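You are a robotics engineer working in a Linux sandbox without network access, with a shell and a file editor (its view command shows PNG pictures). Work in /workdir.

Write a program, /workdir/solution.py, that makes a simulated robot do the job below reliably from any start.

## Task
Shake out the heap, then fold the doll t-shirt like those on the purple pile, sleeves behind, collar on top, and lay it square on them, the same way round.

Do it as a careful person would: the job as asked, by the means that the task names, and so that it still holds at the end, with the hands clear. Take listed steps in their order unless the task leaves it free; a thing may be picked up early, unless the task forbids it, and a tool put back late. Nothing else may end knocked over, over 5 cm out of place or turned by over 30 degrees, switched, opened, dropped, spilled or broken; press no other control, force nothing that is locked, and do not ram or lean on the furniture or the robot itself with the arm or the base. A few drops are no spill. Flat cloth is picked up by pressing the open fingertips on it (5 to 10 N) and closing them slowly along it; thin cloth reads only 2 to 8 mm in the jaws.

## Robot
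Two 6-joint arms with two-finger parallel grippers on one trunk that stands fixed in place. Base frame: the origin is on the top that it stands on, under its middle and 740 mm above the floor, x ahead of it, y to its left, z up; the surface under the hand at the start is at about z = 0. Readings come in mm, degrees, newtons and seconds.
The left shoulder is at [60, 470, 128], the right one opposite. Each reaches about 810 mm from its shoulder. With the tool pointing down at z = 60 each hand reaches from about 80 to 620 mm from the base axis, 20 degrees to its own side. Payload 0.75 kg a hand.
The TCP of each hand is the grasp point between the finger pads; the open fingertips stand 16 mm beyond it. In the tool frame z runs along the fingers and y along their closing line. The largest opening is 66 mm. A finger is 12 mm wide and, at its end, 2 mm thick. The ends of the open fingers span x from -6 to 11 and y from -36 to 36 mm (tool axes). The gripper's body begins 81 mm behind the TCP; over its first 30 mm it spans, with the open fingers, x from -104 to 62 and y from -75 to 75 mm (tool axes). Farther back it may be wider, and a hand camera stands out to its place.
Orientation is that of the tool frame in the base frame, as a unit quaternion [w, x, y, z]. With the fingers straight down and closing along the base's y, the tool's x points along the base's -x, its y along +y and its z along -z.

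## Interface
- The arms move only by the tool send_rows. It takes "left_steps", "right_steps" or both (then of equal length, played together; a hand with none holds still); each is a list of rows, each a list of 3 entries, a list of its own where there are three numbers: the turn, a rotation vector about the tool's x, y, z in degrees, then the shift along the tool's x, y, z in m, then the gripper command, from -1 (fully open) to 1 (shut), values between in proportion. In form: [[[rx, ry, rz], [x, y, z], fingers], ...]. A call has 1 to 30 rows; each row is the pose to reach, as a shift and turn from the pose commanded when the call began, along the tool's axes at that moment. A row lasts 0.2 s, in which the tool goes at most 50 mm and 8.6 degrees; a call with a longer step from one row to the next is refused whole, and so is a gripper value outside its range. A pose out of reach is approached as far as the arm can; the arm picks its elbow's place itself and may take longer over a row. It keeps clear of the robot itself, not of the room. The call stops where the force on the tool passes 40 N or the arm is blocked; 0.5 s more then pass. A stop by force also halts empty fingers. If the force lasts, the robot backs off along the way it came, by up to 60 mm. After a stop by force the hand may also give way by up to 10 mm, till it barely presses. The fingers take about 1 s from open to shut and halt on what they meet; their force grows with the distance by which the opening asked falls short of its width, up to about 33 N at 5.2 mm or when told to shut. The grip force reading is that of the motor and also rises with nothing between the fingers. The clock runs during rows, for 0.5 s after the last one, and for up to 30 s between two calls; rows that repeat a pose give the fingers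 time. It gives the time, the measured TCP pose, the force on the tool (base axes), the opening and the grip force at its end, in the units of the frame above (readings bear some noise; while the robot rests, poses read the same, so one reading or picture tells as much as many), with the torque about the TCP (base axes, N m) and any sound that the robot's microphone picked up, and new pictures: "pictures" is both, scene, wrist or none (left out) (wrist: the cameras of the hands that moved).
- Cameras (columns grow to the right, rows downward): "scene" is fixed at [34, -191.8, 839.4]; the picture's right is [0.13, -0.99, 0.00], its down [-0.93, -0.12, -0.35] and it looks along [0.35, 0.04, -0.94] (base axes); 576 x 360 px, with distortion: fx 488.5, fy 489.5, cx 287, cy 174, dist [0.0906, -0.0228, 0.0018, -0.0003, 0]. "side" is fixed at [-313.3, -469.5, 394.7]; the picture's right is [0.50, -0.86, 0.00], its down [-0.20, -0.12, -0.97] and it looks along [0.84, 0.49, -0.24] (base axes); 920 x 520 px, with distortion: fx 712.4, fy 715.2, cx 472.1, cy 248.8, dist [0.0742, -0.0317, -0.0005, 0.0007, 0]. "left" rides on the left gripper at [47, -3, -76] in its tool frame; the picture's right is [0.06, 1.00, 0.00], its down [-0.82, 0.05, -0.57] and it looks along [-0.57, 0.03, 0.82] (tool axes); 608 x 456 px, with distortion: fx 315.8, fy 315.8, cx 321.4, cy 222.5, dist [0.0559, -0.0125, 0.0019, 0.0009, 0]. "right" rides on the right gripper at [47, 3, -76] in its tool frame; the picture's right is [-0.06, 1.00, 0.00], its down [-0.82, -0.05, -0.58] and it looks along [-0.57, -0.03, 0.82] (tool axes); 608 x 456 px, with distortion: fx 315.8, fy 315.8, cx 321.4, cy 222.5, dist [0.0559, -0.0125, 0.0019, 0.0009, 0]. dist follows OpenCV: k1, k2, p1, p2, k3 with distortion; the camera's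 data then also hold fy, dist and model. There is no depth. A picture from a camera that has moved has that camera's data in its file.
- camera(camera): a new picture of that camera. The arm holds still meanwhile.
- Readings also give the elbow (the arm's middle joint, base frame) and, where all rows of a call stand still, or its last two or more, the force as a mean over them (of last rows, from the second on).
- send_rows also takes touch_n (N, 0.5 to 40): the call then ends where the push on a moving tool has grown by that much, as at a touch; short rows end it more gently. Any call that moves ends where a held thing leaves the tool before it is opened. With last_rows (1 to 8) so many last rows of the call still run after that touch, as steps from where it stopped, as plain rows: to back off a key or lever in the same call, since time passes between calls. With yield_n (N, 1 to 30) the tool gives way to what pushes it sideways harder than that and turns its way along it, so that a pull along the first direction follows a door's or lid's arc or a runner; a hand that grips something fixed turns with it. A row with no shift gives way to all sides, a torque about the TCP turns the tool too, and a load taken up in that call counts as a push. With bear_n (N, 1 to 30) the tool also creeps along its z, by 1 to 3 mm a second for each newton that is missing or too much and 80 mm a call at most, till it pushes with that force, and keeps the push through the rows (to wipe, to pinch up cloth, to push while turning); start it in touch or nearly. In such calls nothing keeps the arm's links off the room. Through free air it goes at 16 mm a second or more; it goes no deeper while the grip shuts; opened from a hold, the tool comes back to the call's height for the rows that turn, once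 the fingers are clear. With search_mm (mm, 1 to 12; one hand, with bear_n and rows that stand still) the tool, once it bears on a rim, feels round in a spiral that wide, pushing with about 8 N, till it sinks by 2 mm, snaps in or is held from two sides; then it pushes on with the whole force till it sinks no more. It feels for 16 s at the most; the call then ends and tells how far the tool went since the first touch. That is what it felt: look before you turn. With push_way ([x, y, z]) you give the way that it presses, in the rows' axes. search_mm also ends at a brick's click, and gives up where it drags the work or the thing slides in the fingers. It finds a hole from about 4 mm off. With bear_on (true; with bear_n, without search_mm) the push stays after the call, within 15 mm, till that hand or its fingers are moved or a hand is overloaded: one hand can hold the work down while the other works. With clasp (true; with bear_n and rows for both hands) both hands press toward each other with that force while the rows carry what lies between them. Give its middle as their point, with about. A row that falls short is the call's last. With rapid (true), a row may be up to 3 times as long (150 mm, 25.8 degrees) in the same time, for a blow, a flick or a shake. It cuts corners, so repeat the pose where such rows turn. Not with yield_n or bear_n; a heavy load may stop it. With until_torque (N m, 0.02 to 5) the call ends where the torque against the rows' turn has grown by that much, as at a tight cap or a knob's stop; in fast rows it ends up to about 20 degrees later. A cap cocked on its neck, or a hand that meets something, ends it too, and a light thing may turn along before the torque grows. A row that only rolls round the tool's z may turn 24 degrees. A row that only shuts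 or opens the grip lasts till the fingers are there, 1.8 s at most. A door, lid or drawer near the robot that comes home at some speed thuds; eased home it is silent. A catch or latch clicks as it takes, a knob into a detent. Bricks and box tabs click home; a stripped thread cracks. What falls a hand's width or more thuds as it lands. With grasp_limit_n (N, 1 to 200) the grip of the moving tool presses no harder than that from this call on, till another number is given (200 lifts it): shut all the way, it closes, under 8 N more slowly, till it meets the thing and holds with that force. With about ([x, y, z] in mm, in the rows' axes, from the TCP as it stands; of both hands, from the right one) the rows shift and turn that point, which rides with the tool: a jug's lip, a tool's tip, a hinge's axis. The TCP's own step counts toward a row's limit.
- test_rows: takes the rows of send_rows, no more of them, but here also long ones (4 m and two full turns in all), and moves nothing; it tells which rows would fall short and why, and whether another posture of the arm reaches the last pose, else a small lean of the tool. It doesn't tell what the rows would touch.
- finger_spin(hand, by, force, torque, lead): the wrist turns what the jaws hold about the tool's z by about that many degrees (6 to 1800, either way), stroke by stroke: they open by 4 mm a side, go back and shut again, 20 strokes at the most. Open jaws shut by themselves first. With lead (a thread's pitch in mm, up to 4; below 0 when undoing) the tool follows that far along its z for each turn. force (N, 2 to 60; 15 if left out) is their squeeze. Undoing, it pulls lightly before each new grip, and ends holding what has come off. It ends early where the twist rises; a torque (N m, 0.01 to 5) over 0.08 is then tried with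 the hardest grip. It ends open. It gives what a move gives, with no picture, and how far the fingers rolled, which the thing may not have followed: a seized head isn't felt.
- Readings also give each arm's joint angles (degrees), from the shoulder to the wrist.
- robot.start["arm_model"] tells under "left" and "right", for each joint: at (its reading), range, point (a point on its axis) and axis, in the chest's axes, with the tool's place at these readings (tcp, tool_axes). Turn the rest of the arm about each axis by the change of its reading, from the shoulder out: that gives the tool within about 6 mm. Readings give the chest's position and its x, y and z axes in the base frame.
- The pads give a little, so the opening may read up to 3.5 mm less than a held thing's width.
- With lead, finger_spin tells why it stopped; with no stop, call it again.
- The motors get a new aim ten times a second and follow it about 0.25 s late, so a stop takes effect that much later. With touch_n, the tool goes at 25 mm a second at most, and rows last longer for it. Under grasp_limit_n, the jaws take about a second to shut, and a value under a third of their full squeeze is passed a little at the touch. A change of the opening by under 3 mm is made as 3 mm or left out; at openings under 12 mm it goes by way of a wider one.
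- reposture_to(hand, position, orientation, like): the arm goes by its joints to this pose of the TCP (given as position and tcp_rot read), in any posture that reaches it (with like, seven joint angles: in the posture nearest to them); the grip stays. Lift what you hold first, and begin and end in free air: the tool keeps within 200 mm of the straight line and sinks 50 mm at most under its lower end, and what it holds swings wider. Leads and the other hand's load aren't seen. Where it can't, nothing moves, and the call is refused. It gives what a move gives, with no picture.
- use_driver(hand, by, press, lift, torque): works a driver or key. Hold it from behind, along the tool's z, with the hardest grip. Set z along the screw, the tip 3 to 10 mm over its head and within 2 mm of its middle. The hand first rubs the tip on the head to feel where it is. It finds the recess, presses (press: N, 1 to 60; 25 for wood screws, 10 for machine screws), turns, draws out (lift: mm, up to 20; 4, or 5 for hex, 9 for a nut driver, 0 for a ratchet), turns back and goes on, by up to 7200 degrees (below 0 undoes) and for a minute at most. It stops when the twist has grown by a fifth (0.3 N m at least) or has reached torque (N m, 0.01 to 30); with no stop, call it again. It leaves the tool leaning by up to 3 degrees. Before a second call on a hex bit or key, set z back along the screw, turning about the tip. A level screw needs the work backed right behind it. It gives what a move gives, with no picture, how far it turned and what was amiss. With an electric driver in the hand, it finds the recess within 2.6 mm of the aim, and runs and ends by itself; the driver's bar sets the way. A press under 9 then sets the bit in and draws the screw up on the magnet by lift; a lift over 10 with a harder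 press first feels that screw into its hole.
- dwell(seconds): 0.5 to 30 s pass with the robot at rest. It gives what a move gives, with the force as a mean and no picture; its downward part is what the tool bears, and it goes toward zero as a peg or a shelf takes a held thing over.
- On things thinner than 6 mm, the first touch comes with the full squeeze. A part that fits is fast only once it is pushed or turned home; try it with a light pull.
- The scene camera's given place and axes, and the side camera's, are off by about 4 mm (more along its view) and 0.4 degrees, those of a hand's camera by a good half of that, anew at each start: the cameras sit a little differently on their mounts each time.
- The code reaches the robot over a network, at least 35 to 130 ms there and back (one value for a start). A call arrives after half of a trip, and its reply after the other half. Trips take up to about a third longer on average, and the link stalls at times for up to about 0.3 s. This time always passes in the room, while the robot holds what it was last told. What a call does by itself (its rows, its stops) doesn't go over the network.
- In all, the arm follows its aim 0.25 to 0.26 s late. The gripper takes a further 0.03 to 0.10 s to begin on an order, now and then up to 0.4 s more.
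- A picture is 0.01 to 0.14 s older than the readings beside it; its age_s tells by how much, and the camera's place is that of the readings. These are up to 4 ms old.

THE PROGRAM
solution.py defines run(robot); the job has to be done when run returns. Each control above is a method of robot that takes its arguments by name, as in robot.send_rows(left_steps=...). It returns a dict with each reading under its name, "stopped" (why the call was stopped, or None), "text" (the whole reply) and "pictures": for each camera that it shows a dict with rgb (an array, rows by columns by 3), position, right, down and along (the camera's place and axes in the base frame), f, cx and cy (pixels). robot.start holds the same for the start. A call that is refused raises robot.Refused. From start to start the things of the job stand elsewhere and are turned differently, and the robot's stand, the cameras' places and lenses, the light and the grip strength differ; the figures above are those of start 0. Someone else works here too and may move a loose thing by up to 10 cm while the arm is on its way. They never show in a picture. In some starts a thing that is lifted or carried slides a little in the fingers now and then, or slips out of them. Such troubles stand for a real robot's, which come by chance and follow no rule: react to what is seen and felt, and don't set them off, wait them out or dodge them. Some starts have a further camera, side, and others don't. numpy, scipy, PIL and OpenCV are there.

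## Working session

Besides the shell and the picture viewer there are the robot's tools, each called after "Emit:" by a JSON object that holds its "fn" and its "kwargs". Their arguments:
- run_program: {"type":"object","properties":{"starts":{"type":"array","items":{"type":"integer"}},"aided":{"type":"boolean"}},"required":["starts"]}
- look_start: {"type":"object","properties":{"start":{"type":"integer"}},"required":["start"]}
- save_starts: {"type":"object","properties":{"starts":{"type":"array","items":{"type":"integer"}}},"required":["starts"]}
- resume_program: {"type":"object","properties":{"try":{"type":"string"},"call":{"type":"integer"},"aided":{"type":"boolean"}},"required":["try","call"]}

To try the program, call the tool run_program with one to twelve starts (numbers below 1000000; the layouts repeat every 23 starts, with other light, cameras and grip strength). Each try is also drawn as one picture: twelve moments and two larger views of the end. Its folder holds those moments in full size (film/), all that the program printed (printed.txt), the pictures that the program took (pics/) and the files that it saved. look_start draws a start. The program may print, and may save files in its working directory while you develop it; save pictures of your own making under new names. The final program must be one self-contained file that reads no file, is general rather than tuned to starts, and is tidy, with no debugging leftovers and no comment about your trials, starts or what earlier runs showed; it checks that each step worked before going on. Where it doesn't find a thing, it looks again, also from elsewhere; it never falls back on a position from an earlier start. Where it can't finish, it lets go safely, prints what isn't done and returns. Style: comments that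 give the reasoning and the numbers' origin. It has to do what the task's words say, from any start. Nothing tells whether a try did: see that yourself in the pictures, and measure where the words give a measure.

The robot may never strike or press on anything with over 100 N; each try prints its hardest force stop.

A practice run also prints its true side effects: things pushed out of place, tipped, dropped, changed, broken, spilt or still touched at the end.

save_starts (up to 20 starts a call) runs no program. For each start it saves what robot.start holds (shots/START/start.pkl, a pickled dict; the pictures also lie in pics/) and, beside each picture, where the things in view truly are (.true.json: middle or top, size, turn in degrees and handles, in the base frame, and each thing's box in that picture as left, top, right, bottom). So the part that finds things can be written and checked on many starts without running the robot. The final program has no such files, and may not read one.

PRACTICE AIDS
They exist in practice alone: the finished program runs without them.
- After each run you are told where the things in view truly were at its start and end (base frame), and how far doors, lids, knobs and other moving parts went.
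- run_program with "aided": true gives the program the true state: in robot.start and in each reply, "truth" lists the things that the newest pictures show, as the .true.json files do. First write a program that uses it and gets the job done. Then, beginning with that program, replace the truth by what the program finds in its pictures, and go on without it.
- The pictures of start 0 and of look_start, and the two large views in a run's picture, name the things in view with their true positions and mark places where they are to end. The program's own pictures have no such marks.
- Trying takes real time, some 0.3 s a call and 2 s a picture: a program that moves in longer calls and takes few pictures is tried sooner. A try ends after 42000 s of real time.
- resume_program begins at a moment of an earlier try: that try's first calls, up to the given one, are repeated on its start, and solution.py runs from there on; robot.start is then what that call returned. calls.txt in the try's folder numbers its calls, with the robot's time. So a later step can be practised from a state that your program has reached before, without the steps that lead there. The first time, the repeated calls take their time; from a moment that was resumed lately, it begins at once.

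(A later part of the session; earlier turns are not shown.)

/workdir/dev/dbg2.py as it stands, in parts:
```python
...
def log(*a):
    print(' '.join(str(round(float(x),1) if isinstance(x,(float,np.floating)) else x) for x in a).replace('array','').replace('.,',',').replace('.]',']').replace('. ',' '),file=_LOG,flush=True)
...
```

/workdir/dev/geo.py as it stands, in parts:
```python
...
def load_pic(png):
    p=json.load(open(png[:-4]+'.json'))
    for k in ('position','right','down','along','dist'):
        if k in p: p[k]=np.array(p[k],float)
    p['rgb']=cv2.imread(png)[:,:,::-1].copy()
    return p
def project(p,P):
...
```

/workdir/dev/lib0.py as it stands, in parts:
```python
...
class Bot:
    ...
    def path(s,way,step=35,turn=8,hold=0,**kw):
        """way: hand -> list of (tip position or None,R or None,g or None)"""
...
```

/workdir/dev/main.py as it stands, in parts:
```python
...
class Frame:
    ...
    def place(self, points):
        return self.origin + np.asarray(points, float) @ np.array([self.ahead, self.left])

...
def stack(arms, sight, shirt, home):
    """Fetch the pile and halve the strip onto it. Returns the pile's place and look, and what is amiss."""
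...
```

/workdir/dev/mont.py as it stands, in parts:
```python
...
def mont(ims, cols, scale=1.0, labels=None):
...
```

```bash
cd /workdir; sed -n 930,1340p dev/main.py
```

```text
                smooth(arms, shirt)
            elif not prints(sight.view.orange & sight.mask):
                guess, trouble = None, 'it does not lie face up'
            elif shirt.open_sides:
                tuck(arms, sight, shirt)
            elif (np.abs(RUNWAY.miss(shirt.frame)) > (25.0, 25.0, 6.0)).any():
                turn_strip(arms, shirt)
                guess = RUNWAY
            else:
                return sight, shirt
        except Halt as why:
            log('TROUBLE', why)
            trouble = why
            release(arms)
    raise Halt(trouble)


# ---------------------------------------------------------------- pushing the pile
# The open fingers push on one of the pile's sides: the fold, the right, the collar or the left. It then moves square
# to that side and follows wide bends. Places are complex numbers here, and angles radians.
PUSH_WAYS = np.exp(1j * np.radians([0.0, 85.0, 180.0, -85.0]))  # the sides taper by 5 degrees toward the fold
PUSH_EDGES = np.array([82.0, 78.0, 87.0, 78.0])  # from the middle to where the fingers touch
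PILE_RIM = np.array([a + 1j * b for a in (-80.0, 0.0, 80.0) for b in (-80.0, 0.0, 80.0)])
PUSH_PRICES = np.array([140.0, 120.0, 200.0, 120.0])  # in mm of way; the fingers can miss the collar's points
# In a bend the push has to act (radius of gyration)^2 / (bend's radius) off the middle: 42 mm at this radius. The
# fingers stand 35 mm to each side of the hand, which then goes 20 mm off the middle.
TIGHTEST, OFF_CENTRE = 190.0, 20.0
PUSH_HEIGHT = 7.0  # under the middle of the lowest shirt


def swept(spot, angle, shift, turn):
    """Where a steady motion, with its shift in the pile's own axes, takes the pile."""
    return spot + shift * np.sinc(turn / (2 * np.pi)) * np.exp(1j * (angle + turn / 2)), angle + turn


def pushed(pile, shift, turn):
    spot, angle = swept(complex(*pile.origin), np.radians(pile.angle), shift, turn)
    return Frame((spot.real, spot.imag), np.degrees(angle))


def side_of(shift):
    return np.round(np.angle(shift) / (np.pi / 2)).astype(int) % 4


def push_price(shift, turn):
    """In mm of way. Bends count extra, and so does sideways drift, which the pile does not follow."""
    own = shift / PUSH_WAYS[side_of(shift)]
    bend = TIGHTEST * turn / np.maximum(own.real, 1.0)
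    price = PUSH_PRICES[side_of(shift)] + own.real + 60.0 * bend ** 2 + 1.5 * own.imag ** 2
    return np.where(np.abs(bend) < 1.01, price, np.inf)


def hindrance(free, spot, angle, shift, turn):
    """A further price where pile or fingers come near something, or the hand has to work close to the wall."""
    def space(points):
        return sample(free, np.stack([points.real, points.imag], -1))

    parts = np.linspace(0.0, 1.0, 7)[:, None]
    spots, angles = swept(spot, angle, parts * shift, parts * turn)
    rim = space(spots + np.exp(1j * angles) * PILE_RIM[:, None, None]).min(0)
    side = side_of(shift)
    way = np.exp(1j * angles[0]) * PUSH_WAYS[side]
    fingers = spots[0] - way * (PUSH_EDGES[side] + 35.0 + np.array([[-40j], [40j]]))  # where they come down
    squeezes = (np.minimum(rim[[0, -1]].min(0), 18.0) - rim.min(0),  # the pile on its way
                8.0 - rim[-1],  # and at its end
                12.0 - space(fingers).min(0),
                200.0 - np.abs(fingers.mean(0) - complex(*SHOULDER['right'][:2])))  # the hand by its own arm
    by_wall = np.maximum(0.0, SIDE_WALL + 100.0 - fingers.imag.mean(0))
    return 30.0 * np.maximum(squeezes, 0.0).sum(0) + 0.05 * by_wall ** 2


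def plan_push(free, pile, goal, slack):
    """The first push (shift, turn) of the cheapest series of up to three that ends well within slack of the goal."""
    choices = np.meshgrid(range(4), np.geomspace(25.0, 320.0, 16), np.linspace(-1.0, 1.0, 9))
    side, length, bend = (a.ravel() for a in choices)
    shift, turn = PUSH_WAYS[side] * length, bend * length / TIGHTEST
    start, end = ((complex(*frame.origin), np.radians(frame.angle)) for frame in (pile, goal))
    # The first push is one of these or none, the last one of these or a small miss, and the middle one joins the two.
    misses = np.array([a.ravel() for a in np.meshgrid(*[np.linspace(-0.5, 0.5, 5)] * 3)])
    firsts = np.append(push_price(shift, turn) + hindrance(free, *start, shift, turn), 0.0)
    squares = (misses ** 2).sum(0)
    lasts = np.append(push_price(shift, turn) + hindrance(free, *swept(*end, -shift, -turn), shift, turn),
                      np.where(squares < 0.4, 300.0 * squares, np.inf))
    misses *= np.array(slack)[:, None]
    a, alpha = swept(*start, np.append(shift, 0.0), np.append(turn, 0.0))
    b, beta = swept(*end, np.append(-shift, misses[0] + 1j * misses[1]), np.append(-turn, np.radians(misses[2])))
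    middle_turn = beta - alpha[:, None]
    middle = (b - a[:, None]) / swept(0.0, alpha[:, None], 1.0, middle_turn)[0]
    prices = firsts[:, None] + push_price(middle, middle_turn) + lasts
    i, j = np.unravel_index(np.argsort(prices, axis=None)[:6000], prices.shape)  # worth checking for room
    prices = prices[i, j] + hindrance(free, a[i], alpha[i], middle[i, j], middle_turn[i, j])
    i, j = i[prices.argmin()], j[prices.argmin()]
    log('  plan', prices.min(), [(int(side_of(s)), int(abs(s)), int(np.degrees(t))) for s, t in ([(shift[i], turn[i])] if i < len(shift) else []) + [(middle[i, j], middle_turn[i, j])] + ([(shift[j], turn[j])] if j < len(shift) else [])])
    return (shift[i], turn[i]) if i < len(shift) else (middle[i, j], middle_turn[i, j])


def pusher(pile, side, bend, gap, flip):
    """The right hand at a side of the pile, touching it or this gap away.

    Tilted by 10 degrees, the fingers' faces stand upright, so that they meet all its shirts and wedge under none. By
    the wall the hand has to lean over the pile instead, and then stands farther off.
    """
    angle = pile.angle + np.degrees(np.angle(PUSH_WAYS[side]))
    way = Frame(pile.origin, angle)
    for tilt in np.arange(10.0, -31.0, -2.5):
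        stand_off = gap and max(gap + 0.5 * min(tilt, 0.0), 24.0 - 0.3 * tilt)
        back = PUSH_EDGES[side] + stand_off + (11.0 if flip % 360 else 6.0)  # the fingertips' faces, as specified
        pose = Pose(at(way.place([-back, -OFF_CENTRE * bend]), PUSH_HEIGHT), angle + flip, tilt * way.ahead, WIDEST)
        if room('right', pose) > 4 and strain('right', pose) == 0:
            break
    return pose


def push(arms, pile, shift, turn, look):
    """One push on a pile of this look. False where the hand has no room, came down on the pile or was stopped."""
    top = look.face + 18.0  # just over its highest bulge
    side, bend = int(side_of(shift)), np.clip(TIGHTEST * turn / abs(shift), -1.0, 1.0)
    parts = np.linspace(0.0, 1.0, int(max(abs(shift) / 20.0, abs(np.degrees(turn)) / 4.0)) + 2)
    frames = [pushed(pile, part * shift, part * turn) for part in parts]

    def way(flip):  # the pile's place is seen within 20 mm, and its shirts lie up to 15 apart
        return [pusher(frames[0], side, bend, 38.0, flip)] + [pusher(each, side, bend, 0.0, flip) for each in frames]

    def awkwardness(flip):  # the hand may face the pile or away from it
        poses = way(flip)
        twist = max(abs(pose.yaw - radial('right', pose.tip)) for pose in poses)
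        upright = sum(10.0 - pose.lean @ unit(pose.yaw - flip) for pose in (poses[0], poses[-1]))
        return 0.1 * twist + 5.0 * max(0.0, twist - 145.0) + 3.0 * max(0.0, -room('right', poses[0])) + upright

    flip = min((0.0, 180.0, -180.0), key=awkwardness)
    first, *poses = way(flip)
    if room('right', first.raised(top)) < -5.0:  # the hand's model is that much on the safe side
        return False
    if not arms.attempt({'right': [first.raised(top + 45.0), first.raised(top)]}):
        return False
    done = arms.attempt({'right': [first.raised(arms.lag('right')[2] + 2.0)]}, step=20)
    done = done and arms.measured('right').tip[2] < 20.0  # beside the lowest shirt
    log(' down', arms.measured('right').tip - first.tip)
    # The arm sinks by some 5 mm once it moves sideways, and sags and trails differently along the way. Its friction
    # changes sides as the joints reverse, so only a part of each new lag is taken up.
    trim = at(NIL, arms.lag('right')[2] + 7.0)
    for leg in np.array_split(np.arange(len(poses)), len(poses) // 4 + 1):
        done = done and arms.attempt({'right': [poses[k].but(tip=poses[k].tip + trim) for k in leg]}, step=25)
        trim += [0.4, 0.4, 0.7] * (arms.lag('right') - trim)
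        log('  e', arms.measured('right').tip - poses[leg[-1]].tip, np.linalg.norm(arms.reading['right_contact_force']))
    log('   tilt', first.lean @ unit(first.yaw - flip), 'flip', flip)
    last = arms.pose['right']
    clear = last.shifted(-np.clip(room('right', last), 8.0, 18.0) * unit(last.yaw - flip))
    return arms.attempt({'right': [clear, clear.raised(top + 30.0)]}, step=30) and done


def bring(arms, pile, look, goal, slack, taken=NOTHING):
    """Push the pile, round the cells that are taken, till it is seen within slack (ahead, left, angle) of the goal."""
    x, y = GRID[..., 0], GRID[..., 1]
    free = depth_map(~(taken | (y < SIDE_WALL) | (x > BACK_WALL) | (np.hypot(x, y) < MAST_FOOT)
                       | (np.linalg.norm(GRID - SHOULDER['right'][:2], axis=-1) < BASE_PLATE)))
    offset, twist = arms.offset['right'], 0.0  # from the pile as it is seen to the pile as the hand meets it
    for patience in (1.0, 1.0, 1.0, 1.0, 1.2, 1.4, 1.6, 1.8, 2.0):  # a small miss can take three pushes to mend
        if np.linalg.norm(goal.miss(pile) / slack) < patience:
            log('BROUGHT', patience, goal.miss(pile), arms.reading['time'])
            return pile
        shift, turn = plan_push(free, pile, goal, slack)
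        done = push(arms, Frame(pile.origin + offset, pile.angle + twist), shift, turn, look)
        aim = pushed(pile, shift, turn)
        pile = see_pile(arms, look, aim, around(taken))
        log('  off', aim.miss(pile), 'with', offset, twist)
        if done:  # what this push fell short by is allowed for in the next
            way = unit(aim.angle + np.degrees(np.angle(shift)))
            offset = offset + np.clip(0.7 * (aim.origin - pile.origin) @ way, -8.0, 8.0) * way
            twist += np.clip(0.6 * wrap(aim.angle - pile.angle), -4.0, 4.0)
    raise Halt('the pile could not be pushed into place')


# ---------------------------------------------------------------- the last fold, onto the pile
WAIST = -182.0  # the last crease: a folded shirt's length from the collar, and the fold's round
FOLD_END = -75.0  # where the pinches end on the pile; the fold bulges 15 beyond them


def waist_marks(view, frame, side):
    """From a place on the waist, how far ahead the print begins and how far left a side's edge is; NaN if unseen."""
    near = (np.abs(frame.local(GRID)) < 125.0).all(-1)
    mark, cloth = (frame.local(GRID[cleaned(mask & near, 150.0)]) for mask in (view.orange, view.cloth))
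    band = side * cloth[np.abs(cloth[:, 0]) < 12.0, 1]
    return np.array([mark[:, 0].min() if len(mark) else np.nan, side * band.max() if len(band) else np.nan])


def take_waist(arms, sight, shirt):
    """Pinch body and flap near both ends of the last crease. Returns the waist's frame and the places held in it."""
    rough, sides = shirt.frame.moved(WAIST), dict(zip(HANDS, (1, -1)))
    edges = [waist_marks(sight.view, rough, side)[1] for side in sides.values()]
    waist, half = rough.moved(0.0, np.mean(edges)), max(np.ptp(edges) / 2, 68.0)  # less would crowd the hands
    # Near the edges the crease stays straight, but much nearer the flaps slip out. The hands are so close together
    # that they lean apart. They then touch with their fingers' corners, and gather the cloth 3 mm off their middles.
    insets, tilts = {'left': 28.0, 'right': 22.0}, {'left': range(30, 46, 5), 'right': range(-35, -19, 5)}
    spots = {hand: waist.place(sides[hand] * np.array([3.3, half - insets[hand]])) for hand in HANDS}
    grasps = choose({hand: grasp_options(hand, sight.mask, spot, [waist.angle], waist.angle - 90.0, 52.0, tilts[hand])
                     for hand, spot in spots.items()}, 28.0)
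    aims = touch(arms, sight, grasps, 8.0)
    # A crease that is 10 mm askew turns the hem half by 10 degrees, and a leaning hand is off by up to 20 mm. While
    # its fingertips press, the cloth is known to be level with them, and its camera tells within 3 mm where they are.
    unsure = dict(aims)
    for tries_left in (3, 2, 1, 0):
        for hand in list(unsure):
            picture, tip, side = arms.picture(hand), arms.measured(hand).tip, sides[hand]
            from_tip = waist_marks(View(picture, tip[2]), Frame(tip[:2], waist.angle), side)
            place = waist_marks(sight.view, waist, side) - from_tip
            miss = waist.local(spots[hand]) - place
            log(' gauge', hand, 'at', place, 'offset', waist.local(tip[:2]) - place, 'was', Frame(NIL, waist.angle).local(arms.offset[hand]), tip[2])
            if not np.linalg.norm(miss) < 45.0:
                raise Halt('the shirt is no longer where it was seen')
            arms.offset[hand] = tip[:2] - waist.place(place)
            if tries_left and (np.abs(miss) > (2.5, 5.0)).any():  # the joints' play adds to each correction
                aims[hand] = unsure[hand] = aims[hand].shifted(0.85 * (spots[hand] - waist.place(place)))
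            else:
                del unsure[hand]
        if unsure:
            step_over(arms, unsure)
    grips = gather(arms, aims, {hand: -5.0 * side * waist.left for hand, side in sides.items()})
    log(' band', -np.ptp(edges) / 2, np.ptp(edges) / 2, 'grips', waist.local(grips['left'][:2]), waist.local(grips['right'][:2]), 'mid', np.mean(edges), 'z', grips['left'][2], grips['right'][2], 'closed', [waist.local(arms.measured(hand).tip[:2] - arms.offset[hand]) for hand in HANDS])
    # 5 mm outward each takes up the ripples and makes the crease taut. On four plies a hand should read 6 high.
    return waist, {hand: at(waist.local(grip[:2]) + [0.0, 5.0 * sides[hand]], grip[2] - 6.0)
                   for hand, grip in grips.items()}


def halve_onto(arms, waist, grips, pile):
    """Lift the strip at the waist and draw it over the pile: the hem half trails underneath, the collar half on top."""
    held = dict(arms.pose)

    def station(part, z, most=0.0, swing=0.0, farther=0.0):
        # The hands come into line with the pile by half way, so that the cloth has time to follow. They roll back by
        # at most so much, as the mast allows, to lay the pinched ridge down.
        ahead, left, angle = pile.miss(waist)
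        astray = max(0.0, 1.0 - 2.0 * part)
        middle = pile.place([ahead + part * (FOLD_END - ahead) + farther, astray * left])
        now = Frame(middle, pile.angle + astray * angle + swing)
        turn = Frame(NIL, now.angle - waist.angle)
        poses = {}
        for hand, pose in held.items():
            tip = at(now.place(grips[hand][:2]) + arms.offset[hand], z + grips[hand][2])
            rolled = [eased(hand, Pose(tip, pose.yaw + turn.angle, turn.place(pose.lean) + roll * now.ahead, 0.0))
                      for roll in np.arange(most, -25.0, -4.0)]
            fitting = (option for option in rolled if room(hand, option) > 16 and strain(hand, option) == 0)
            poses[hand] = next(fitting, rolled[-1])
        return poses

    def go(*stations):
        carry(arms, arms.allowing(together(*stations)), step=22)
        log('  at', [(arms.measured(hand).tip - stations[-1][hand].tip, arms.width(hand)) for hand in HANDS])

    # The hands stay low till the hem half has turned over, as its side folds would spring open if it hung free. Then
    # they rise, so that the hem is drawn up over the pile's edge rather than against it. Each leg takes up the lag.
    carry(arms, together(station(0.04, 48.0)), step=22)
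    go(station(0.22, 81.0))
    go(station(0.45, 90.0))
    snap(arms)
    go(station(0.62, 100.0))
    go(station(0.78, 106.0))
    snap(arms)
    go(station(0.87, 94.0, 4.0), station(0.94, 70.0, 8.0))
    # The trailing cloth may have taken the pile's top shirt along; its fold, 86 behind the middle, then shows.
    picture, aside = arms.picture('scene'), ~footprint(pile, 90.0)
    slid = np.clip(fold_end(View(picture, PILE.face, hidden=aside), pile) + 86.0, -35.0, 0.0)
    log('MID', slid)
    truths(arms, ' rel', pile)
    # The collar shows too. Over the last 20 mm the hands turn the crease so as to bring it most of the way to the
    # middle, but by no more than 8 degrees, which keeps the fold's corners within 10 mm of the pile's.
    view = View(picture, PILE.face + 12.0, hidden=aside)
    collar, misfit = fit_near([(view.cloth, view.known, COLLAR)], pile.moved(105.0), 35.0, 12.0)
    swing = np.clip(0.8 * np.degrees(pile.miss(collar)[1] / WAIST), -8.0, 8.0) if misfit < 5.0 else 0.0
    log('STEER', pile.miss(collar), misfit, swing)
    truths(arms, 'HELD')
    go(station(1.0, 56.0, 8.0, swing, slid))
    log(' force', np.array(arms.reading['left_contact_force']), np.array(arms.reading['left_joint angles']))
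    rep(arms, 'dragged')
    log(' roll', [round(p.lean @ pile.ahead) for p in arms.pose.values()], 'ends', [pile.local(arms.measured(hand).tip[:2] - arms.offset[hand]) for hand in HANDS])
    snap(arms)
    let_go(arms, {hand: -0.7 * pile.ahead for hand in HANDS})


def lay_on(arms, sight, shirt, pile):
    """Halve the strip onto the pile. As long as nothing has been lifted, a pinch that fails is tried again."""
    for _ in range(3):
        try:
            waist, grips = take_waist(arms, sight, shirt)
        except Halt as why:
            log('TROUBLE', why)
            trouble = why
            release(arms)
            sight, shirt = see_lying(arms, pile, shirt.frame)
        else:
            return halve_onto(arms, waist, grips, pile)
    raise trouble


# ---------------------------------------------------------------- squaring the pile
COLLAR_END = 85.0  # where a folded shirt's collar belongs, from its middle
SHOULDERS, YOKE = -28.0, -52.0  # from the collar to the packet's corners, and to just under the neckline


def top_left(pile, collar):
    """How far left of the pile's middle the new shirt lies at its shoulders."""
    return pile.local(collar.place([SHOULDERS, 0.0]))[1]


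def best_left(pile, look, collar):
    """Where it lies best: in the middle, unless a side fold has unrolled.

    Whether that is the right one at the shoulder or the left one at the hem, the collar half belongs farther left by
    half as much, up to 10 mm. Only what stands out 5 mm beyond the pile's side can be told from the pile.
    """
    across = look.rim[look.rim[:, 0] > -10.0, 1]
    beyond = {side: (side * across).max() - FOLDED_HALF[1] for side in (1, -1)}
    unrolled = [out - side * top_left(pile, collar) for side, out in beyond.items() if out > 5.0]
    return np.clip(max(unrolled, default=0.0) / 2, 0.0, 10.0)


def swing_top(arms, pile, off):
    """Swing the collar half about the fold, by the yoke. Under 4 N its sleeves follow, and the pile stays."""
    pivot = pile.place([FOLD_END, 0.0])
    spot = np.array([COLLAR_END + YOKE - FOLD_END, off - 12.0 * np.sign(off)])  # on the leading side, to pull it
    swing = -np.degrees((off + 5.0 * np.sign(off)) / spot[0])  # the soft arm trails by 5 mm
    frames = [Frame(pivot, pile.angle + part * swing) for part in (0, 0, 0, 0, 0.25, 0.5, 0.75, 1, 1)]
    way = [Pose(at(frame.place(spot) + arms.offset['right'], STACK_FACE + 2.0), frame.angle, NIL, 60.0)
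           for frame in frames]
    press_and_slide(arms, {'right': way}, 4.0)


def centre_top(arms, pile):
    """Swing the new shirt till its shoulders lie over the pile's. Returns what see_top does."""
    pile, look, collar = see_top(arms, pile)
    aim = best_left(pile, look, collar) if collar else 0.0
    for _ in range(2):
        off = top_left(pile, collar) - aim if collar else 0.0
        log('OVER', off, aim)
        if abs(off) < 7.0:  # about as well as it can be seen and swung
            break
        swing_top(arms, pile, off)
        pile, look, collar = see_top(arms, pile)
    return pile, look, collar


def line_up_folds(arms, pile, look, before):
    """The upper shirts may have slid back on the lowest one, whose fold they then hide. A push on the folds to 15 mm
    beyond where the pile lay before meets all three. Returns the pile's new place."""
    shift = max(pile.miss(before)[0], 0.0) + 15.0
    log('SLID', shift - 15.0)
    push(arms, Frame(pile.origin + arms.offset['right'], pile.angle), complex(shift), 0.0, look)
    return see_pile(arms, look, pile)


def flaws(pile, look, collar):
    """What is seen to be amiss with the laid shirt, by the 25 mm that the task allows."""
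    if collar is None:
        return ['the collar is not seen to lie flat on top']
    ahead, left, _ = pile.miss(collar)
    checks = {'the collar is off the middle': abs(left) > 25.0,
              "the collar is not at the pile's edge": abs(ahead - COLLAR_END) > 25.0,
              'the shirt overhangs the pile': (np.abs(look.rim) > FOLDED_HALF + 25.0).any()}
    return [flaw for flaw, found in checks.items() if found]


def clear_of_arm(place):
    """This place of the pile or, if the new shirt might touch the right arm's base there, one a little farther out."""
    out = place.origin - SHOULDER['right'][:2]
    lack = BASE_PLATE + 108.0 - np.linalg.norm(out)  # the fold lies 95 from the middle, and a push may end 13 off
    return Frame(place.origin + max(0.0, lack) * unit(heading(out)), place.angle)


# ---------------------------------------------------------------- the job
def stack(arms, sight, shirt, home):
    """Fetch the pile and halve the strip onto it. Returns the pile's place and look, and what is amiss."""
    # The pile's collar end comes to lie 25 behind the hem. The hands make up for the slack as they draw the strip.
    stage = shirt.frame.moved(-shirt.length - 25.0 - FOLDED_HALF[0])
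    fetched = bring(arms, home, PILE, stage, (22.0, 16.0, 8.0), sight.mask)
    lay_on(arms, sight, shirt, fetched)
    pile, look, collar = centre_top(arms, fetched)
    return line_up_folds(arms, pile, look, fetched), look, flaws(pile, look, collar)


def run(robot):
    arms, amiss = Arms(robot), []
    undone = 'the shirt is not folded'
    try:
        pile = see_pile(arms, PILE)
        sight, shirt = make_strip(arms, pile)
        snap(arms)
        home = see_pile(arms, PILE, pile, around(sight.mask))
        undone = 'the pile is not back in its place'
        try:
            pile, look, amiss = stack(arms, sight, shirt, home)
            taken = NOTHING
        except Halt as why:  # the pile goes back all the same
            log('HALT', why)
            amiss, look, taken = [f'the shirt is not laid square on the pile, as {why}'], PILE, sight.mask
            release(arms)
            pile = see_pile(arms, look, hidden=around(taken))
        # This slack leaves all its shirts well within the 50 mm and 30 degrees that they may end off.
        bring(arms, pile, look, clear_of_arm(home), (18.0, 20.0, 10.0), taken)
        park(arms, aloft=True)
        snap(arms, 'scene')
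        truths(arms, 'END')
        snap(arms)
    except (Halt, robot.Refused) as why:
        amiss.append(f'{undone}, as {why}')
        log('HALT', why)
        release(arms)
    print('Not done: ' + '; '.join(amiss) if amiss else 'The shirt lies folded on the pile.')
```

```bash
cd /workdir; python3 - <<'E'
import cv2,numpy as np
d='runs/043_start232/pics/'
ims=[cv2.resize(cv2.imread(d+n),(608,400)) for n in ['002_scene.png','004_right.png','006_right.png','009_right.png']]
cv2.imwrite('view/a.png',np.vstack([np.hstack(ims[:2]),np.hstack(ims[2:])]))
E
```

```text
(no output)
```

View /workdir/view/a.png

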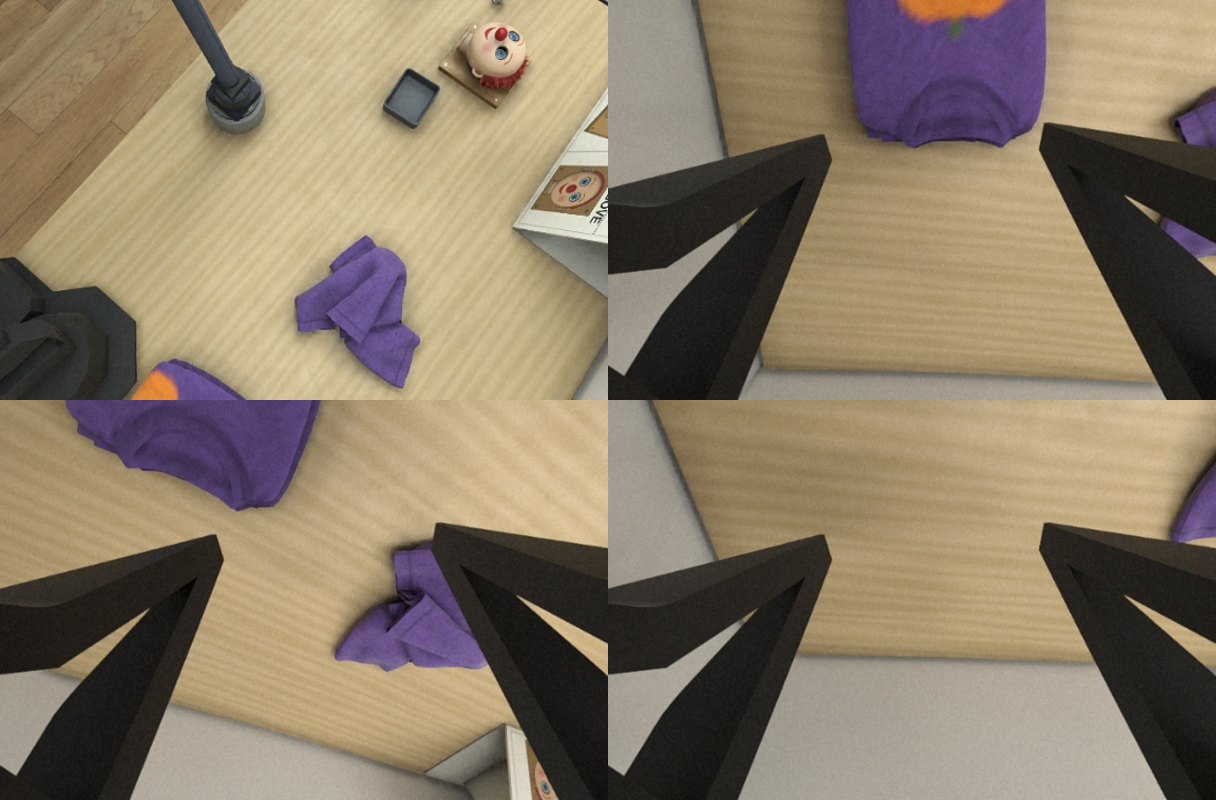

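```bash
cd /workdir; for s in 226 227 228 229 230 231 233 234 235 236 237; do echo "== $s"; grep -E '^(MID|STEER|TOP|OVER|SLID|TROUBLE|HALT|BROUGHT|   TEXT)' runs/043_start$s/log.txt | cut -c1-150; done; cat dev/fake.py | head -40; cat dev/mk.py
```

```text
== 226
BROUGHT 1.0 [ 6 -2 -0] 165.0
MID -16.2
STEER [105 -27 -12] 4.6 6.9
TOP [89 -2  2] 3.2 [-95 -93] [86 80] in [ 235 -208] 28.0
OVER -6.9 4.2
SLID 16.0
BROUGHT 1.2 [-0 -8  5] 268.3
== 227
BROUGHT 1.0 [-2 -7  0] 157.9
MID 0.0
STEER [96  3  1] 2.4 -0.9
TOP [91  9  1] 1.6 [-95 -99] [89 79] in [ 234 -196] 25.0
OVER -1.4 10.0
SLID 12.8
BROUGHT 1.0 [-7 10 -1] 247.3
== 228
BROUGHT 1.0 [-5 -9 -5] 160.5
MID -0.5
STEER [96 31  5] 2.0 -7.8
TOP [100  29   0] 3.5 [-93 -66] [99 98] in [ 223 -212] 21.0
OVER 29.5 0.0
TOP [107   9  -3] 3.8 [-95 -91] [106  87] in [ 216 -215] 21.0
OVER 10.1 0.0
TOP [108  11   0] 3.6 [-95 -97] [106  86] in [ 217 -214] 21.0
SLID 31.4
BROUGHT 1.4 [-21   5   5] 314.2
== 229
BROUGHT 1.0 [ 2 -6 -5] 170.2
MID -6.2
STEER [102  21   1] 1.9 -5.3
TOP [95  5 -3] 1.9 [-96 -92] [94 91] in [ 233 -194] 19.0
OVER -2.3 8.5
SLID 11.9
BROUGHT 1.0 [-2 -3  1] 253.7
== 230
BROUGHT 1.0 [-0 -3 -7] 156.4
MID -1.3
STEER [97 13  5] 3.1 -3.2
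TOP [87  3  1] 2.2 [-95 -82] [84 92] in [ 223 -188] 17.0
OVER -1.9 4.1
SLID 7.4
BROUGHT 1.0 [-1  2 -1] 246.7
== 231
BROUGHT 1.0 [17  1 -4] 172.7
MID -4.9
STEER [ 99 -14  -1] 3.2 3.6
TOP [88  4  4] 2.4 [-95 -94] [87 81] in [ 246 -198] 23.0
OVER -5.2 6.8
SLID 11.3
BROUGHT 1.0 [ 9 -4  1] 255.7
== 233
BROUGHT 1.0 [11 -6 -4] 154.8
MID -9.7
STEER [95  5  0] 4.2 -1.2
TOP [ 87 -10  -1] 2.2 [-94 -97] [85 80] in [ 239 -199] 23.0
OVER -12.6 3.2
TOP [87  4  4] 1.9 [-95 -90] [87 86] in [ 241 -198] 23.0
OVER -0.7 3.2
SLID 6.6
BROUGHT 1.0 [-1  3 -2] 241.5
== 234
BROUGHT 1.0 [ 3  0 -2] 165.3
MID -5.5
STEER [98 -5 -4] 3.9 1.2
TOP [92 -3  0] 2.2 [-95 -96] [87 80] in [ 235 -190] 24.0
OVER -8.7 6.1
TOP [94  9  4] 1.5 [-95 -92] [94 80] in [ 235 -190] 24.0
OVER 1.1 6.1
SLID 13.0
BROUGHT 1.0 [6 0 3] 254.3
== 235
BROUGHT 1.0 [-18   5  -1] 167.2
MID -3.2
STEER [103   2  -7] 4.3 -0.4
TOP [92 -9 -3] 2.3 [-95 -93] [91 80] in [ 229 -206] 27.0
OVER -9.2 1.9
TOP [91  1  0] 2.3 [-95 -89] [90 80] in [ 229 -206] 27.0
OVER -0.6 1.9
SLID 6.1
BROUGHT 1.0 [6 3 5] 246.4
== 236
BROUGHT 1.0 [12 -7 -4] 157.7
MID 0.0
STEER [96 14  5] 3.6 -3.5
TOP [84  4  2] 2.6 [-95 -74] [84 84] in [ 253 -193] 22.0
OVER 3.3 0.0
SLID 4.5
BROUGHT 1.0 [-4  4  2] 245.7
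== 237
   TEXT stopped in row 4 (left hand): the held thing left the tool;  [-4 -2  2] [ 482 -263   19]
BROUGHT 1.0 [-2  1  1] 167.2
MID -3.1
STEER [102  -3   1] 3.5 0.7
TOP [88 -1  3] 2.1 [-95 -86] [84 79] in [ 221 -186] 25.0
OVER -2.7 0.0
SLID 8.7
BROUGHT 1.0 [ 8 -0  3] 246.1
"""Kinematic dry run with synthetic pictures: checks code paths, reach and clearances."""
import sys,pickle,os,time,numpy as np,cv2
from scipy.spatial.transform import Rotation as Rot
os.chdir('/tmp'); src=open('/workdir/solution.py').read(); S={}; exec(compile(src,'solution.py','exec'),S)
class Fake:
    class Refused(Exception): pass
    def __init__(s,n):
        s.start=pickle.load(open(f'/workdir/shots/{n}/start.pkl','rb')); s.r={k:v for k,v in s.start.items() if k!='truth'}; s.t=0; s.c={h:np.array(s.r[h+'_position']) for h in ('left','right')}
    def send_rows(s,**k):
        for h in ('left','right'):
            rows=k.get(h+'_steps')
            if not rows: continue
            assert len(rows)<=30
            w,x,y,z=s.r[h+'_tcp_rot']; R=Rot.from_quat([x,y,z,w]); p=s.c[h]; lp,lR=p,R; m=3 if k.get('rapid') else 1
            for rv,d,g in rows:
                q=p+R.apply(np.array(d)*1000); Q=R*Rot.from_rotvec(np.radians(rv))
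                assert np.linalg.norm(q-lp)<=50*m and np.degrees((lR.inv()*Q).magnitude())<=8.6*m,(h,np.linalg.norm(q-lp),np.degrees((lR.inv()*Q).magnitude()))
                lp,lR=q,Q
            tz=(lp+16*lR.apply([0,0,1]))[2]
            if 'bear_n' in k: w=R.apply(k['push_way']); lp=lp-w*(tz+5)/w[2]; tz=-5
            s.c[h]=lp; lp=lp+[0,0,max(0,2-tz)]
            x,y,z,w=lR.as_quat(); s.r[h+'_position']=lp.tolist(); s.r[h+'_tcp_rot']=[w,x,y,z]; s.r[h+'_grip_width']=max(6,33*(1-g)); n=len(rows)
        s.t+=.2*n+.6
        return dict(s.r,stopped=None,text='',time=s.t)
    def camera(s,camera): return dict(s.r,time=s.t,pictures={camera:s.start['pictures'].get(camera)})
def shape(frame,pts):
    m=np.zeros(S['GRID'].shape[:2],np.uint8); P=(frame.place(pts)-S['ORIGIN'])/S['CELL']
    cv2.fillPoly(m,[P[:,::-1].round().astype(np.int32)],1); return m>0
half=[(-9,18),(0,41),(-33,105),(-75,203),(-146,176),(-135,128),(-338,128)]
FULL=S['mirrored'](half)+half
import sys,re,ast
s=open('/workdir/dev/main.py').read()
if sys.argv[1]=='dev': s=s.replace('#DEBUG\n',open('/workdir/dev/dbg2.py').read())
else: s=''.join(l for l in s.replace('\n#DEBUG\n','').splitlines(True) if not re.match(r'\s*(log|rep|snap|audit|note|truths)\(',l))
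for extra in sys.argv[2:]: s+='\n\n'+open(f'/workdir/dev/{extra}.py').read()
ast.parse(s); open('/workdir/solution.py','w').write(s); print(len(s.splitlines()),'lines')
```

```bash
cd /workdir; cat > dev/topu.py <<'E'
"""topu.py run starts res cols [first|last|both|all] : packet after laying/squaring, in the pile's axes (dev log, unaided)"""
import sys,glob,re
sys.path.insert(0,'/workdir/dev')
from geo import *; from mont import mont
from fake import S
run=sys.argv[1]; res=float(sys.argv[3]); cols=int(sys.argv[4]); mode=sys.argv[5]; ims=[];lab=[]
for s in sys.argv[2].split(','):
    d=f'/workdir/runs/{run}_start{s}'; sc=sorted(glob.glob(d+'/pics/*_scene.png'))
    L=open(d+'/log.txt').read().split('\n'); k=[i for i,l in enumerate(L) if l.startswith('TOP')]
    if not k: continue
    n=sum(1 for l in L[k[0]:] if l.startswith('  plan')); i=len(sc)-1-n-2
    idx=list(range(i-len(k)+1,i+1))
    for q in {'first':[0],'last':[-1],'both':[0,-1],'all':range(len(k))}[mode]:
        p=[float(x) for x in re.findall(r'-?\d+\.?\d*',L[k[q]].split(' in ')[1])]; F=S['Frame'](p[:2],p[2])
        pic=load_pic(sc[idx[q]]); a,b=np.meshgrid(np.arange(118,-118,-res),np.arange(120,-120,-res),indexing='ij')
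        uv=project(pic,np.dstack([F.place(np.stack([a,b],-1)),np.full(a.shape,54.)])).astype(np.float32)
        im=cv2.remap(pic['rgb'],uv[...,0],uv[...,1],cv2.INTER_CUBIC)[:,:,::-1]; im=(255*(im/255.)**.7).astype(np.uint8).copy()
        for y in (-81,81): im[::5,int((120-y)/res)]=(0,255,0)
        for x in (-89,89): im[int((118-x)/res),::5]=(0,255,0)
        ims.append(im); lab.append(s)
cv2.imwrite('/workdir/view/a.png',mont(ims,cols,1,lab))
E
python3 dev/topu.py 043 226,227,228,229,230,231,233,234,235,236,237 0.8 4 last
```

```text
(no output)
```

View /workdir/view/a.png

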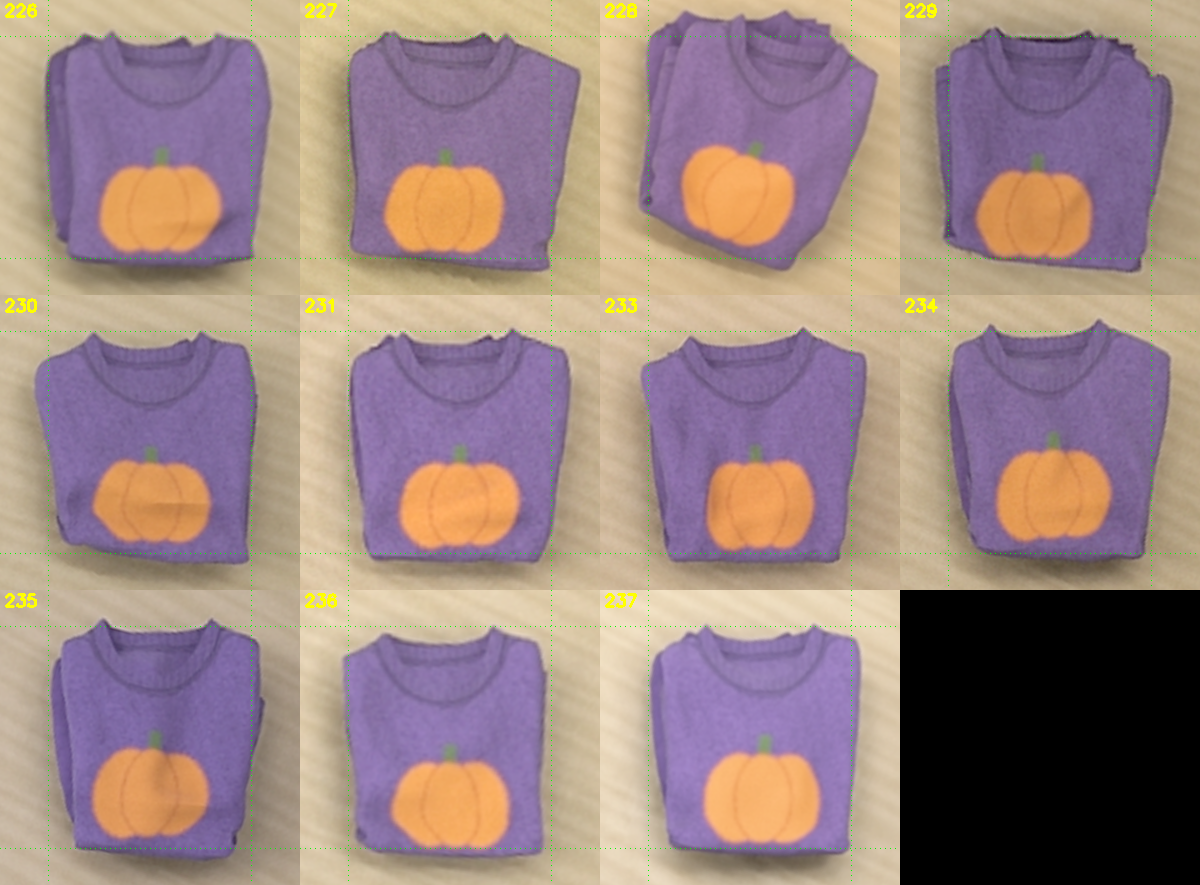

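```bash
cd /workdir; python3 dev/topu.py 043 228 0.6 3 all; cp view/a.png view/b.png; sed -n '/^BROUGHT/,$p' runs/043_start228/log.txt | cut -c1-220 | head -70; ls runs/043_start228/pics | tr '\n' ' '
```

```text
BROUGHT 1.0 [-5 -9 -5] 160.5
 grasp [('left', ([484, -43]), -64, ([ 13, -27])), ('right', ([ 516, -123]), -64, ([-11,  22]))]
 offset right [-4  4] 99.0
   NEAR 19.5 [478 -45  10] [ 508 -118   18]
 gauge left at [ 4 31] offset [-4 11] was [-4 -0] 16.5
 gauge right at [  0 -47] offset [-3  4] was [-2  5] 8.8
 gauge left at [ 6 31] offset [-6 16] was [-4 11] 16.5
 gauge right at [  1 -55] offset [-6 13] was [-3  4] 8.1
 gauge left at [ 6 30] offset [-9 26] was [-6 16] 16.5
 gauge right at [ -0 -56] offset [-10  21] was [-6 13] 7.8
 gauge left at [ 6 30] offset [-11  34] was [-9 26] 16.5
 gauge right at [  0 -58] offset [-12  31] was [-10  21] 6.7
pinch t=199.5 | l [464 -31  15] e=[-4 -6  7] w=6.9 | r [ 501 -107    7] e=[6 0 7] w=7.1
 band -65.7 65.7 grips [ 6 30] [  0 -58] mid -8.5 z 16.5 6.7 closed [([ 1, 25]), ([  3, -56])]
  at [(([ 1,  2, -6]), 6.7), (([ 2, -1,  3]), 6.9)]
  at [(([-3, -0,  4]), 6.7), (([ 1, -1,  3]), 6.9)]
  at [(([1, 1, 0]), 6.7), (([2, 1, 3]), 6.9)]
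  at [(([-2,  1, 13]), 6.7), (([-0, -1,  2]), 6.9)]
  at [(([ 4, -1,  1]), 6.6), (([-1,  2,  2]), 6.9)]
MID -0.5
STEER [96 31  5] 2.0 -7.8
  at [(([ 1, -2,  1]), 6.6), (([ 3, -1,  1]), 6.9)]
 force [ 1 -6  3] [ 86  43   0  57 -17  52  17]
dragged t=209.7 | l [ 150 -170   68] e=[ -1   1 -10] w=6.6 | r [ 168 -269   58] e=[ 6 -1 -3] w=6.9
 roll [4, -2] ends [([-64,  32]), ([-81, -64])]
TOP [100  29   0] 3.5 [-93 -66] [99 98] in [ 223 -212] 21.0
OVER 29.5 0.0
slid t=222.9 | r [ 236 -185   49] e=[0 8 7] w=59.6
TOP [107   9  -3] 3.8 [-95 -91] [106  87] in [ 216 -215] 21.0
OVER 10.1 0.0
slid t=232.9 | r [ 228 -189   49] e=[1 7 7] w=59.9
TOP [108  11   0] 3.6 [-95 -97] [106  86] in [ 217 -214] 21.0
SLID 31.4
 down [5 2 1]
  e [ 3 -4  6] 7.0
  e [ 2 -2  1] 7.2
   tilt 10.0 flip 0.0
PILE [ 238 -206] 25.0 2.4 1.0
  plan 661.3 [(0, 136, 0), (3, 240, -45)]
 down [3 3 3]
  e [ 3 -2  4] 6.8
  e [2 0 3] 8.7
  e [-1 -2 -2] 7.9
   tilt 10.0 flip 0.0
PILE [ 343 -155] 28.0 2.4 1.0
  off [-21   2   3] with [-25  23] 0.0
  plan 458.8 [(3, 239, -45)]
 down [ 4  1 -1]
  e [ 2  1 -2] 12.9
  e [ 0  1 -0] 13.6
  e [-0  1  3] 14.3
  e [2 1 1] 12.5
   tilt 10.0 flip 180.0
PILE [ 364 -363] -11.0 3.6 1.0
  off [-29  12   6] with [-18  26] -1.8
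  plan 259.8 [(0, 33, -9)]
 down [3 2 1]
  e [ 0 -1  5] 6.2
  e [-0 -1  2] 6.0
   tilt 10.0 flip 0.0
PILE [ 364 -365] -11.0 3.6 1.0
  off [-33  -0   9] with [-19  18] -5.7
  plan 248.5 [(0, 33, -9)]
 down [3 4 0]
  e [1 0 5] 6.5
  e [0 1 4] 7.5
   tilt 10.0 flip 0.0
PILE [ 371 -367] -12.0 3.6 1.0
  off [-26   0   8] with [-12  15] -9.7
  plan 245.3 [(0, 26, -5)]
000_left.json 000_left.png 000_right.json 000_right.png 000_scene.json 000_scene.png 000_side.json 000_side.png 002_scene.json 002_scene.png 004_scene.json 004_scene.png 006_left.json 006_left.png 007_right.json 007_right.png 024_scene.json 024_scene.png 029_scene.json 029_scene.png 031_left.json 031_left.png 032_right.json 032_right.png 046_scene.json 046_scene.png 048_left.json 048_left.png 049_right.json 049_right.png 063_scene.json 063_scene.png 068_scene.json 068_scene.png 069_side.json 069_side.png 071_scene.json 071_scene.png 080_scene.json 080_scene.png 089_scene.json 089_scene.png 091_right.json 091_right.png 097_left.json 097_left.png 098_right.json 098_right.png 104_left.json 104_left.png 105_right.json 105_right.png 112_left.json 112_left.png 113_right.json 113_right.png 120_left.json 120_left.png 121_right.json 121_right.png 127_side.json 127_side.png 130_side.json 130_side.png 132_scene.json 132_scene.png 134_side.json 134_side.png 137_scene.json 137_scene.png 138_side.json 138_side.png 142_scene.json 142_scene.png 143_side.json 143_side.png 147_scene.json 147_scene.png 148_side.json 148_side.png 156_scene.json 156_scene.png 165_scene.json 165_scene.png 175_scene.json 175_scene.png 182_scene.json 182_scene.png 189_scene.json 189_scene.png 195_scene.json 195_scene.png 197_scene.json 197_scene.png 198_side.json 198_side.png 
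```

View /workdir/view/b.png

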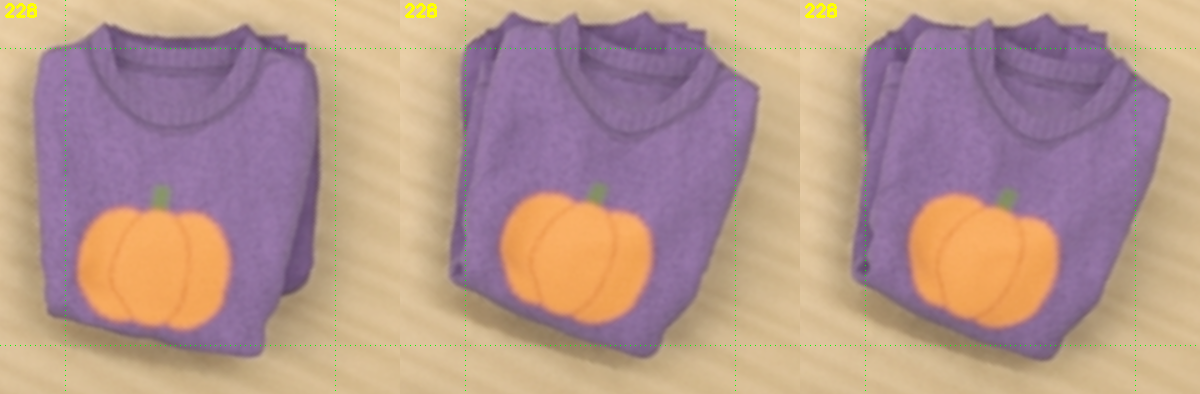

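```bash
cd /workdir; python3 - <<'E'
import cv2,numpy as np
d='runs/043_start228/pics/'
r=[[cv2.resize(cv2.imread(d+n+'.png'),(380,285)) for n in row] for row in (['097_left','104_left','112_left','120_left'],['098_right','105_right','113_right','121_right'])]
cv2.imwrite('view/a.png',np.vstack([np.hstack(x) for x in r]))
E
sed -n 88,128p runs/043_start228/calls.txt | cut -c1-200; grep -h gauge runs/04[0-3]_start*/log.txt | wc -l; for f in runs/04[0-3]_start*/log.txt; do echo -n "$(echo $f | sed 's/runs.//;s/_start/:/;s/.log.txt//') L$(grep -c 'gauge left' $f) R$(grep -c 'gauge right' $f); "; done
```

```text
88 181.1 s send_rows
89 181.9 s send_rows
90 182.7 s send_rows
91 185.1 s send_rows
92 187.6 s send_rows
93 187.7 s camera
94 187.8 s camera
95 189.2 s send_rows
96 190.0 s send_rows
97 190.8 s send_rows
98 193.2 s send_rows
99 195.7 s send_rows
100 195.8 s camera
101 195.9 s camera
102 199.5 s send_rows
103 200.7 s send_rows
104 202.4 s send_rows
105 204.0 s send_rows
106 204.1 s camera
107 205.6 s send_rows
108 206.8 s send_rows
109 206.9 s camera
110 208.4 s send_rows
111 208.5 s camera
112 209.7 s send_rows
113 209.8 s camera
114 211.8 s send_rows
115 215.8 s send_rows
116 216.0 s camera
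117 216.2 s camera
118 219.4 s send_rows
119 222.9 s send_rows
120 225.9 s send_rows
121 226.0 s camera
122 226.2 s camera
123 229.5 s send_rows
124 232.9 s send_rows
125 236.0 s send_rows
126 236.1 s camera
127 236.3 s camera
128 240.2 s send_rows
194
040:200 L2 R4; 040:201 L1 R1; 040:202 L3 R1; 040:203 L4 R1; 040:204 L2 R3; 040:205 L2 R1; 040:206 L1 R3; 040:207 L2 R1; 040:208 L3 R1; 040:209 L4 R4; 040:210 L4 R4; 040:211 L3 R2; 041:127 L2 R4; 041:13 L2 R4; 041:133 L1 R1; 041:154 L3 R1; 041:16 L2 R2; 041:17 L2 R1; 041:200 L2 R3; 041:203 L2 R1; 041:205 L2 R1; 041:209 L2 R1; 041:212 L3 R2; 041:213 L1 R1; 042:215 L4 R1; 042:216 L2 R1; 042:217 L2 R2; 042:218 L2 R2; 042:219 L1 R2; 042:220 L2 R2; 042:221 L4 R1; 042:222 L2 R1; 042:223 L2 R1; 042:224 L4 R4; 042:225 L1 R1; 043:226 L2 R1; 043:227 L3 R2; 043:228 L4 R4; 043:229 L3 R1; 043:230 L2 R3; 043:231 L2 R1; 043:232 L0 R0; 043:233 L2 R1; 043:234 L2 R1; 043:235 L2 R2; 043:236 L4 R1; 043:237 L2 R2; 
```

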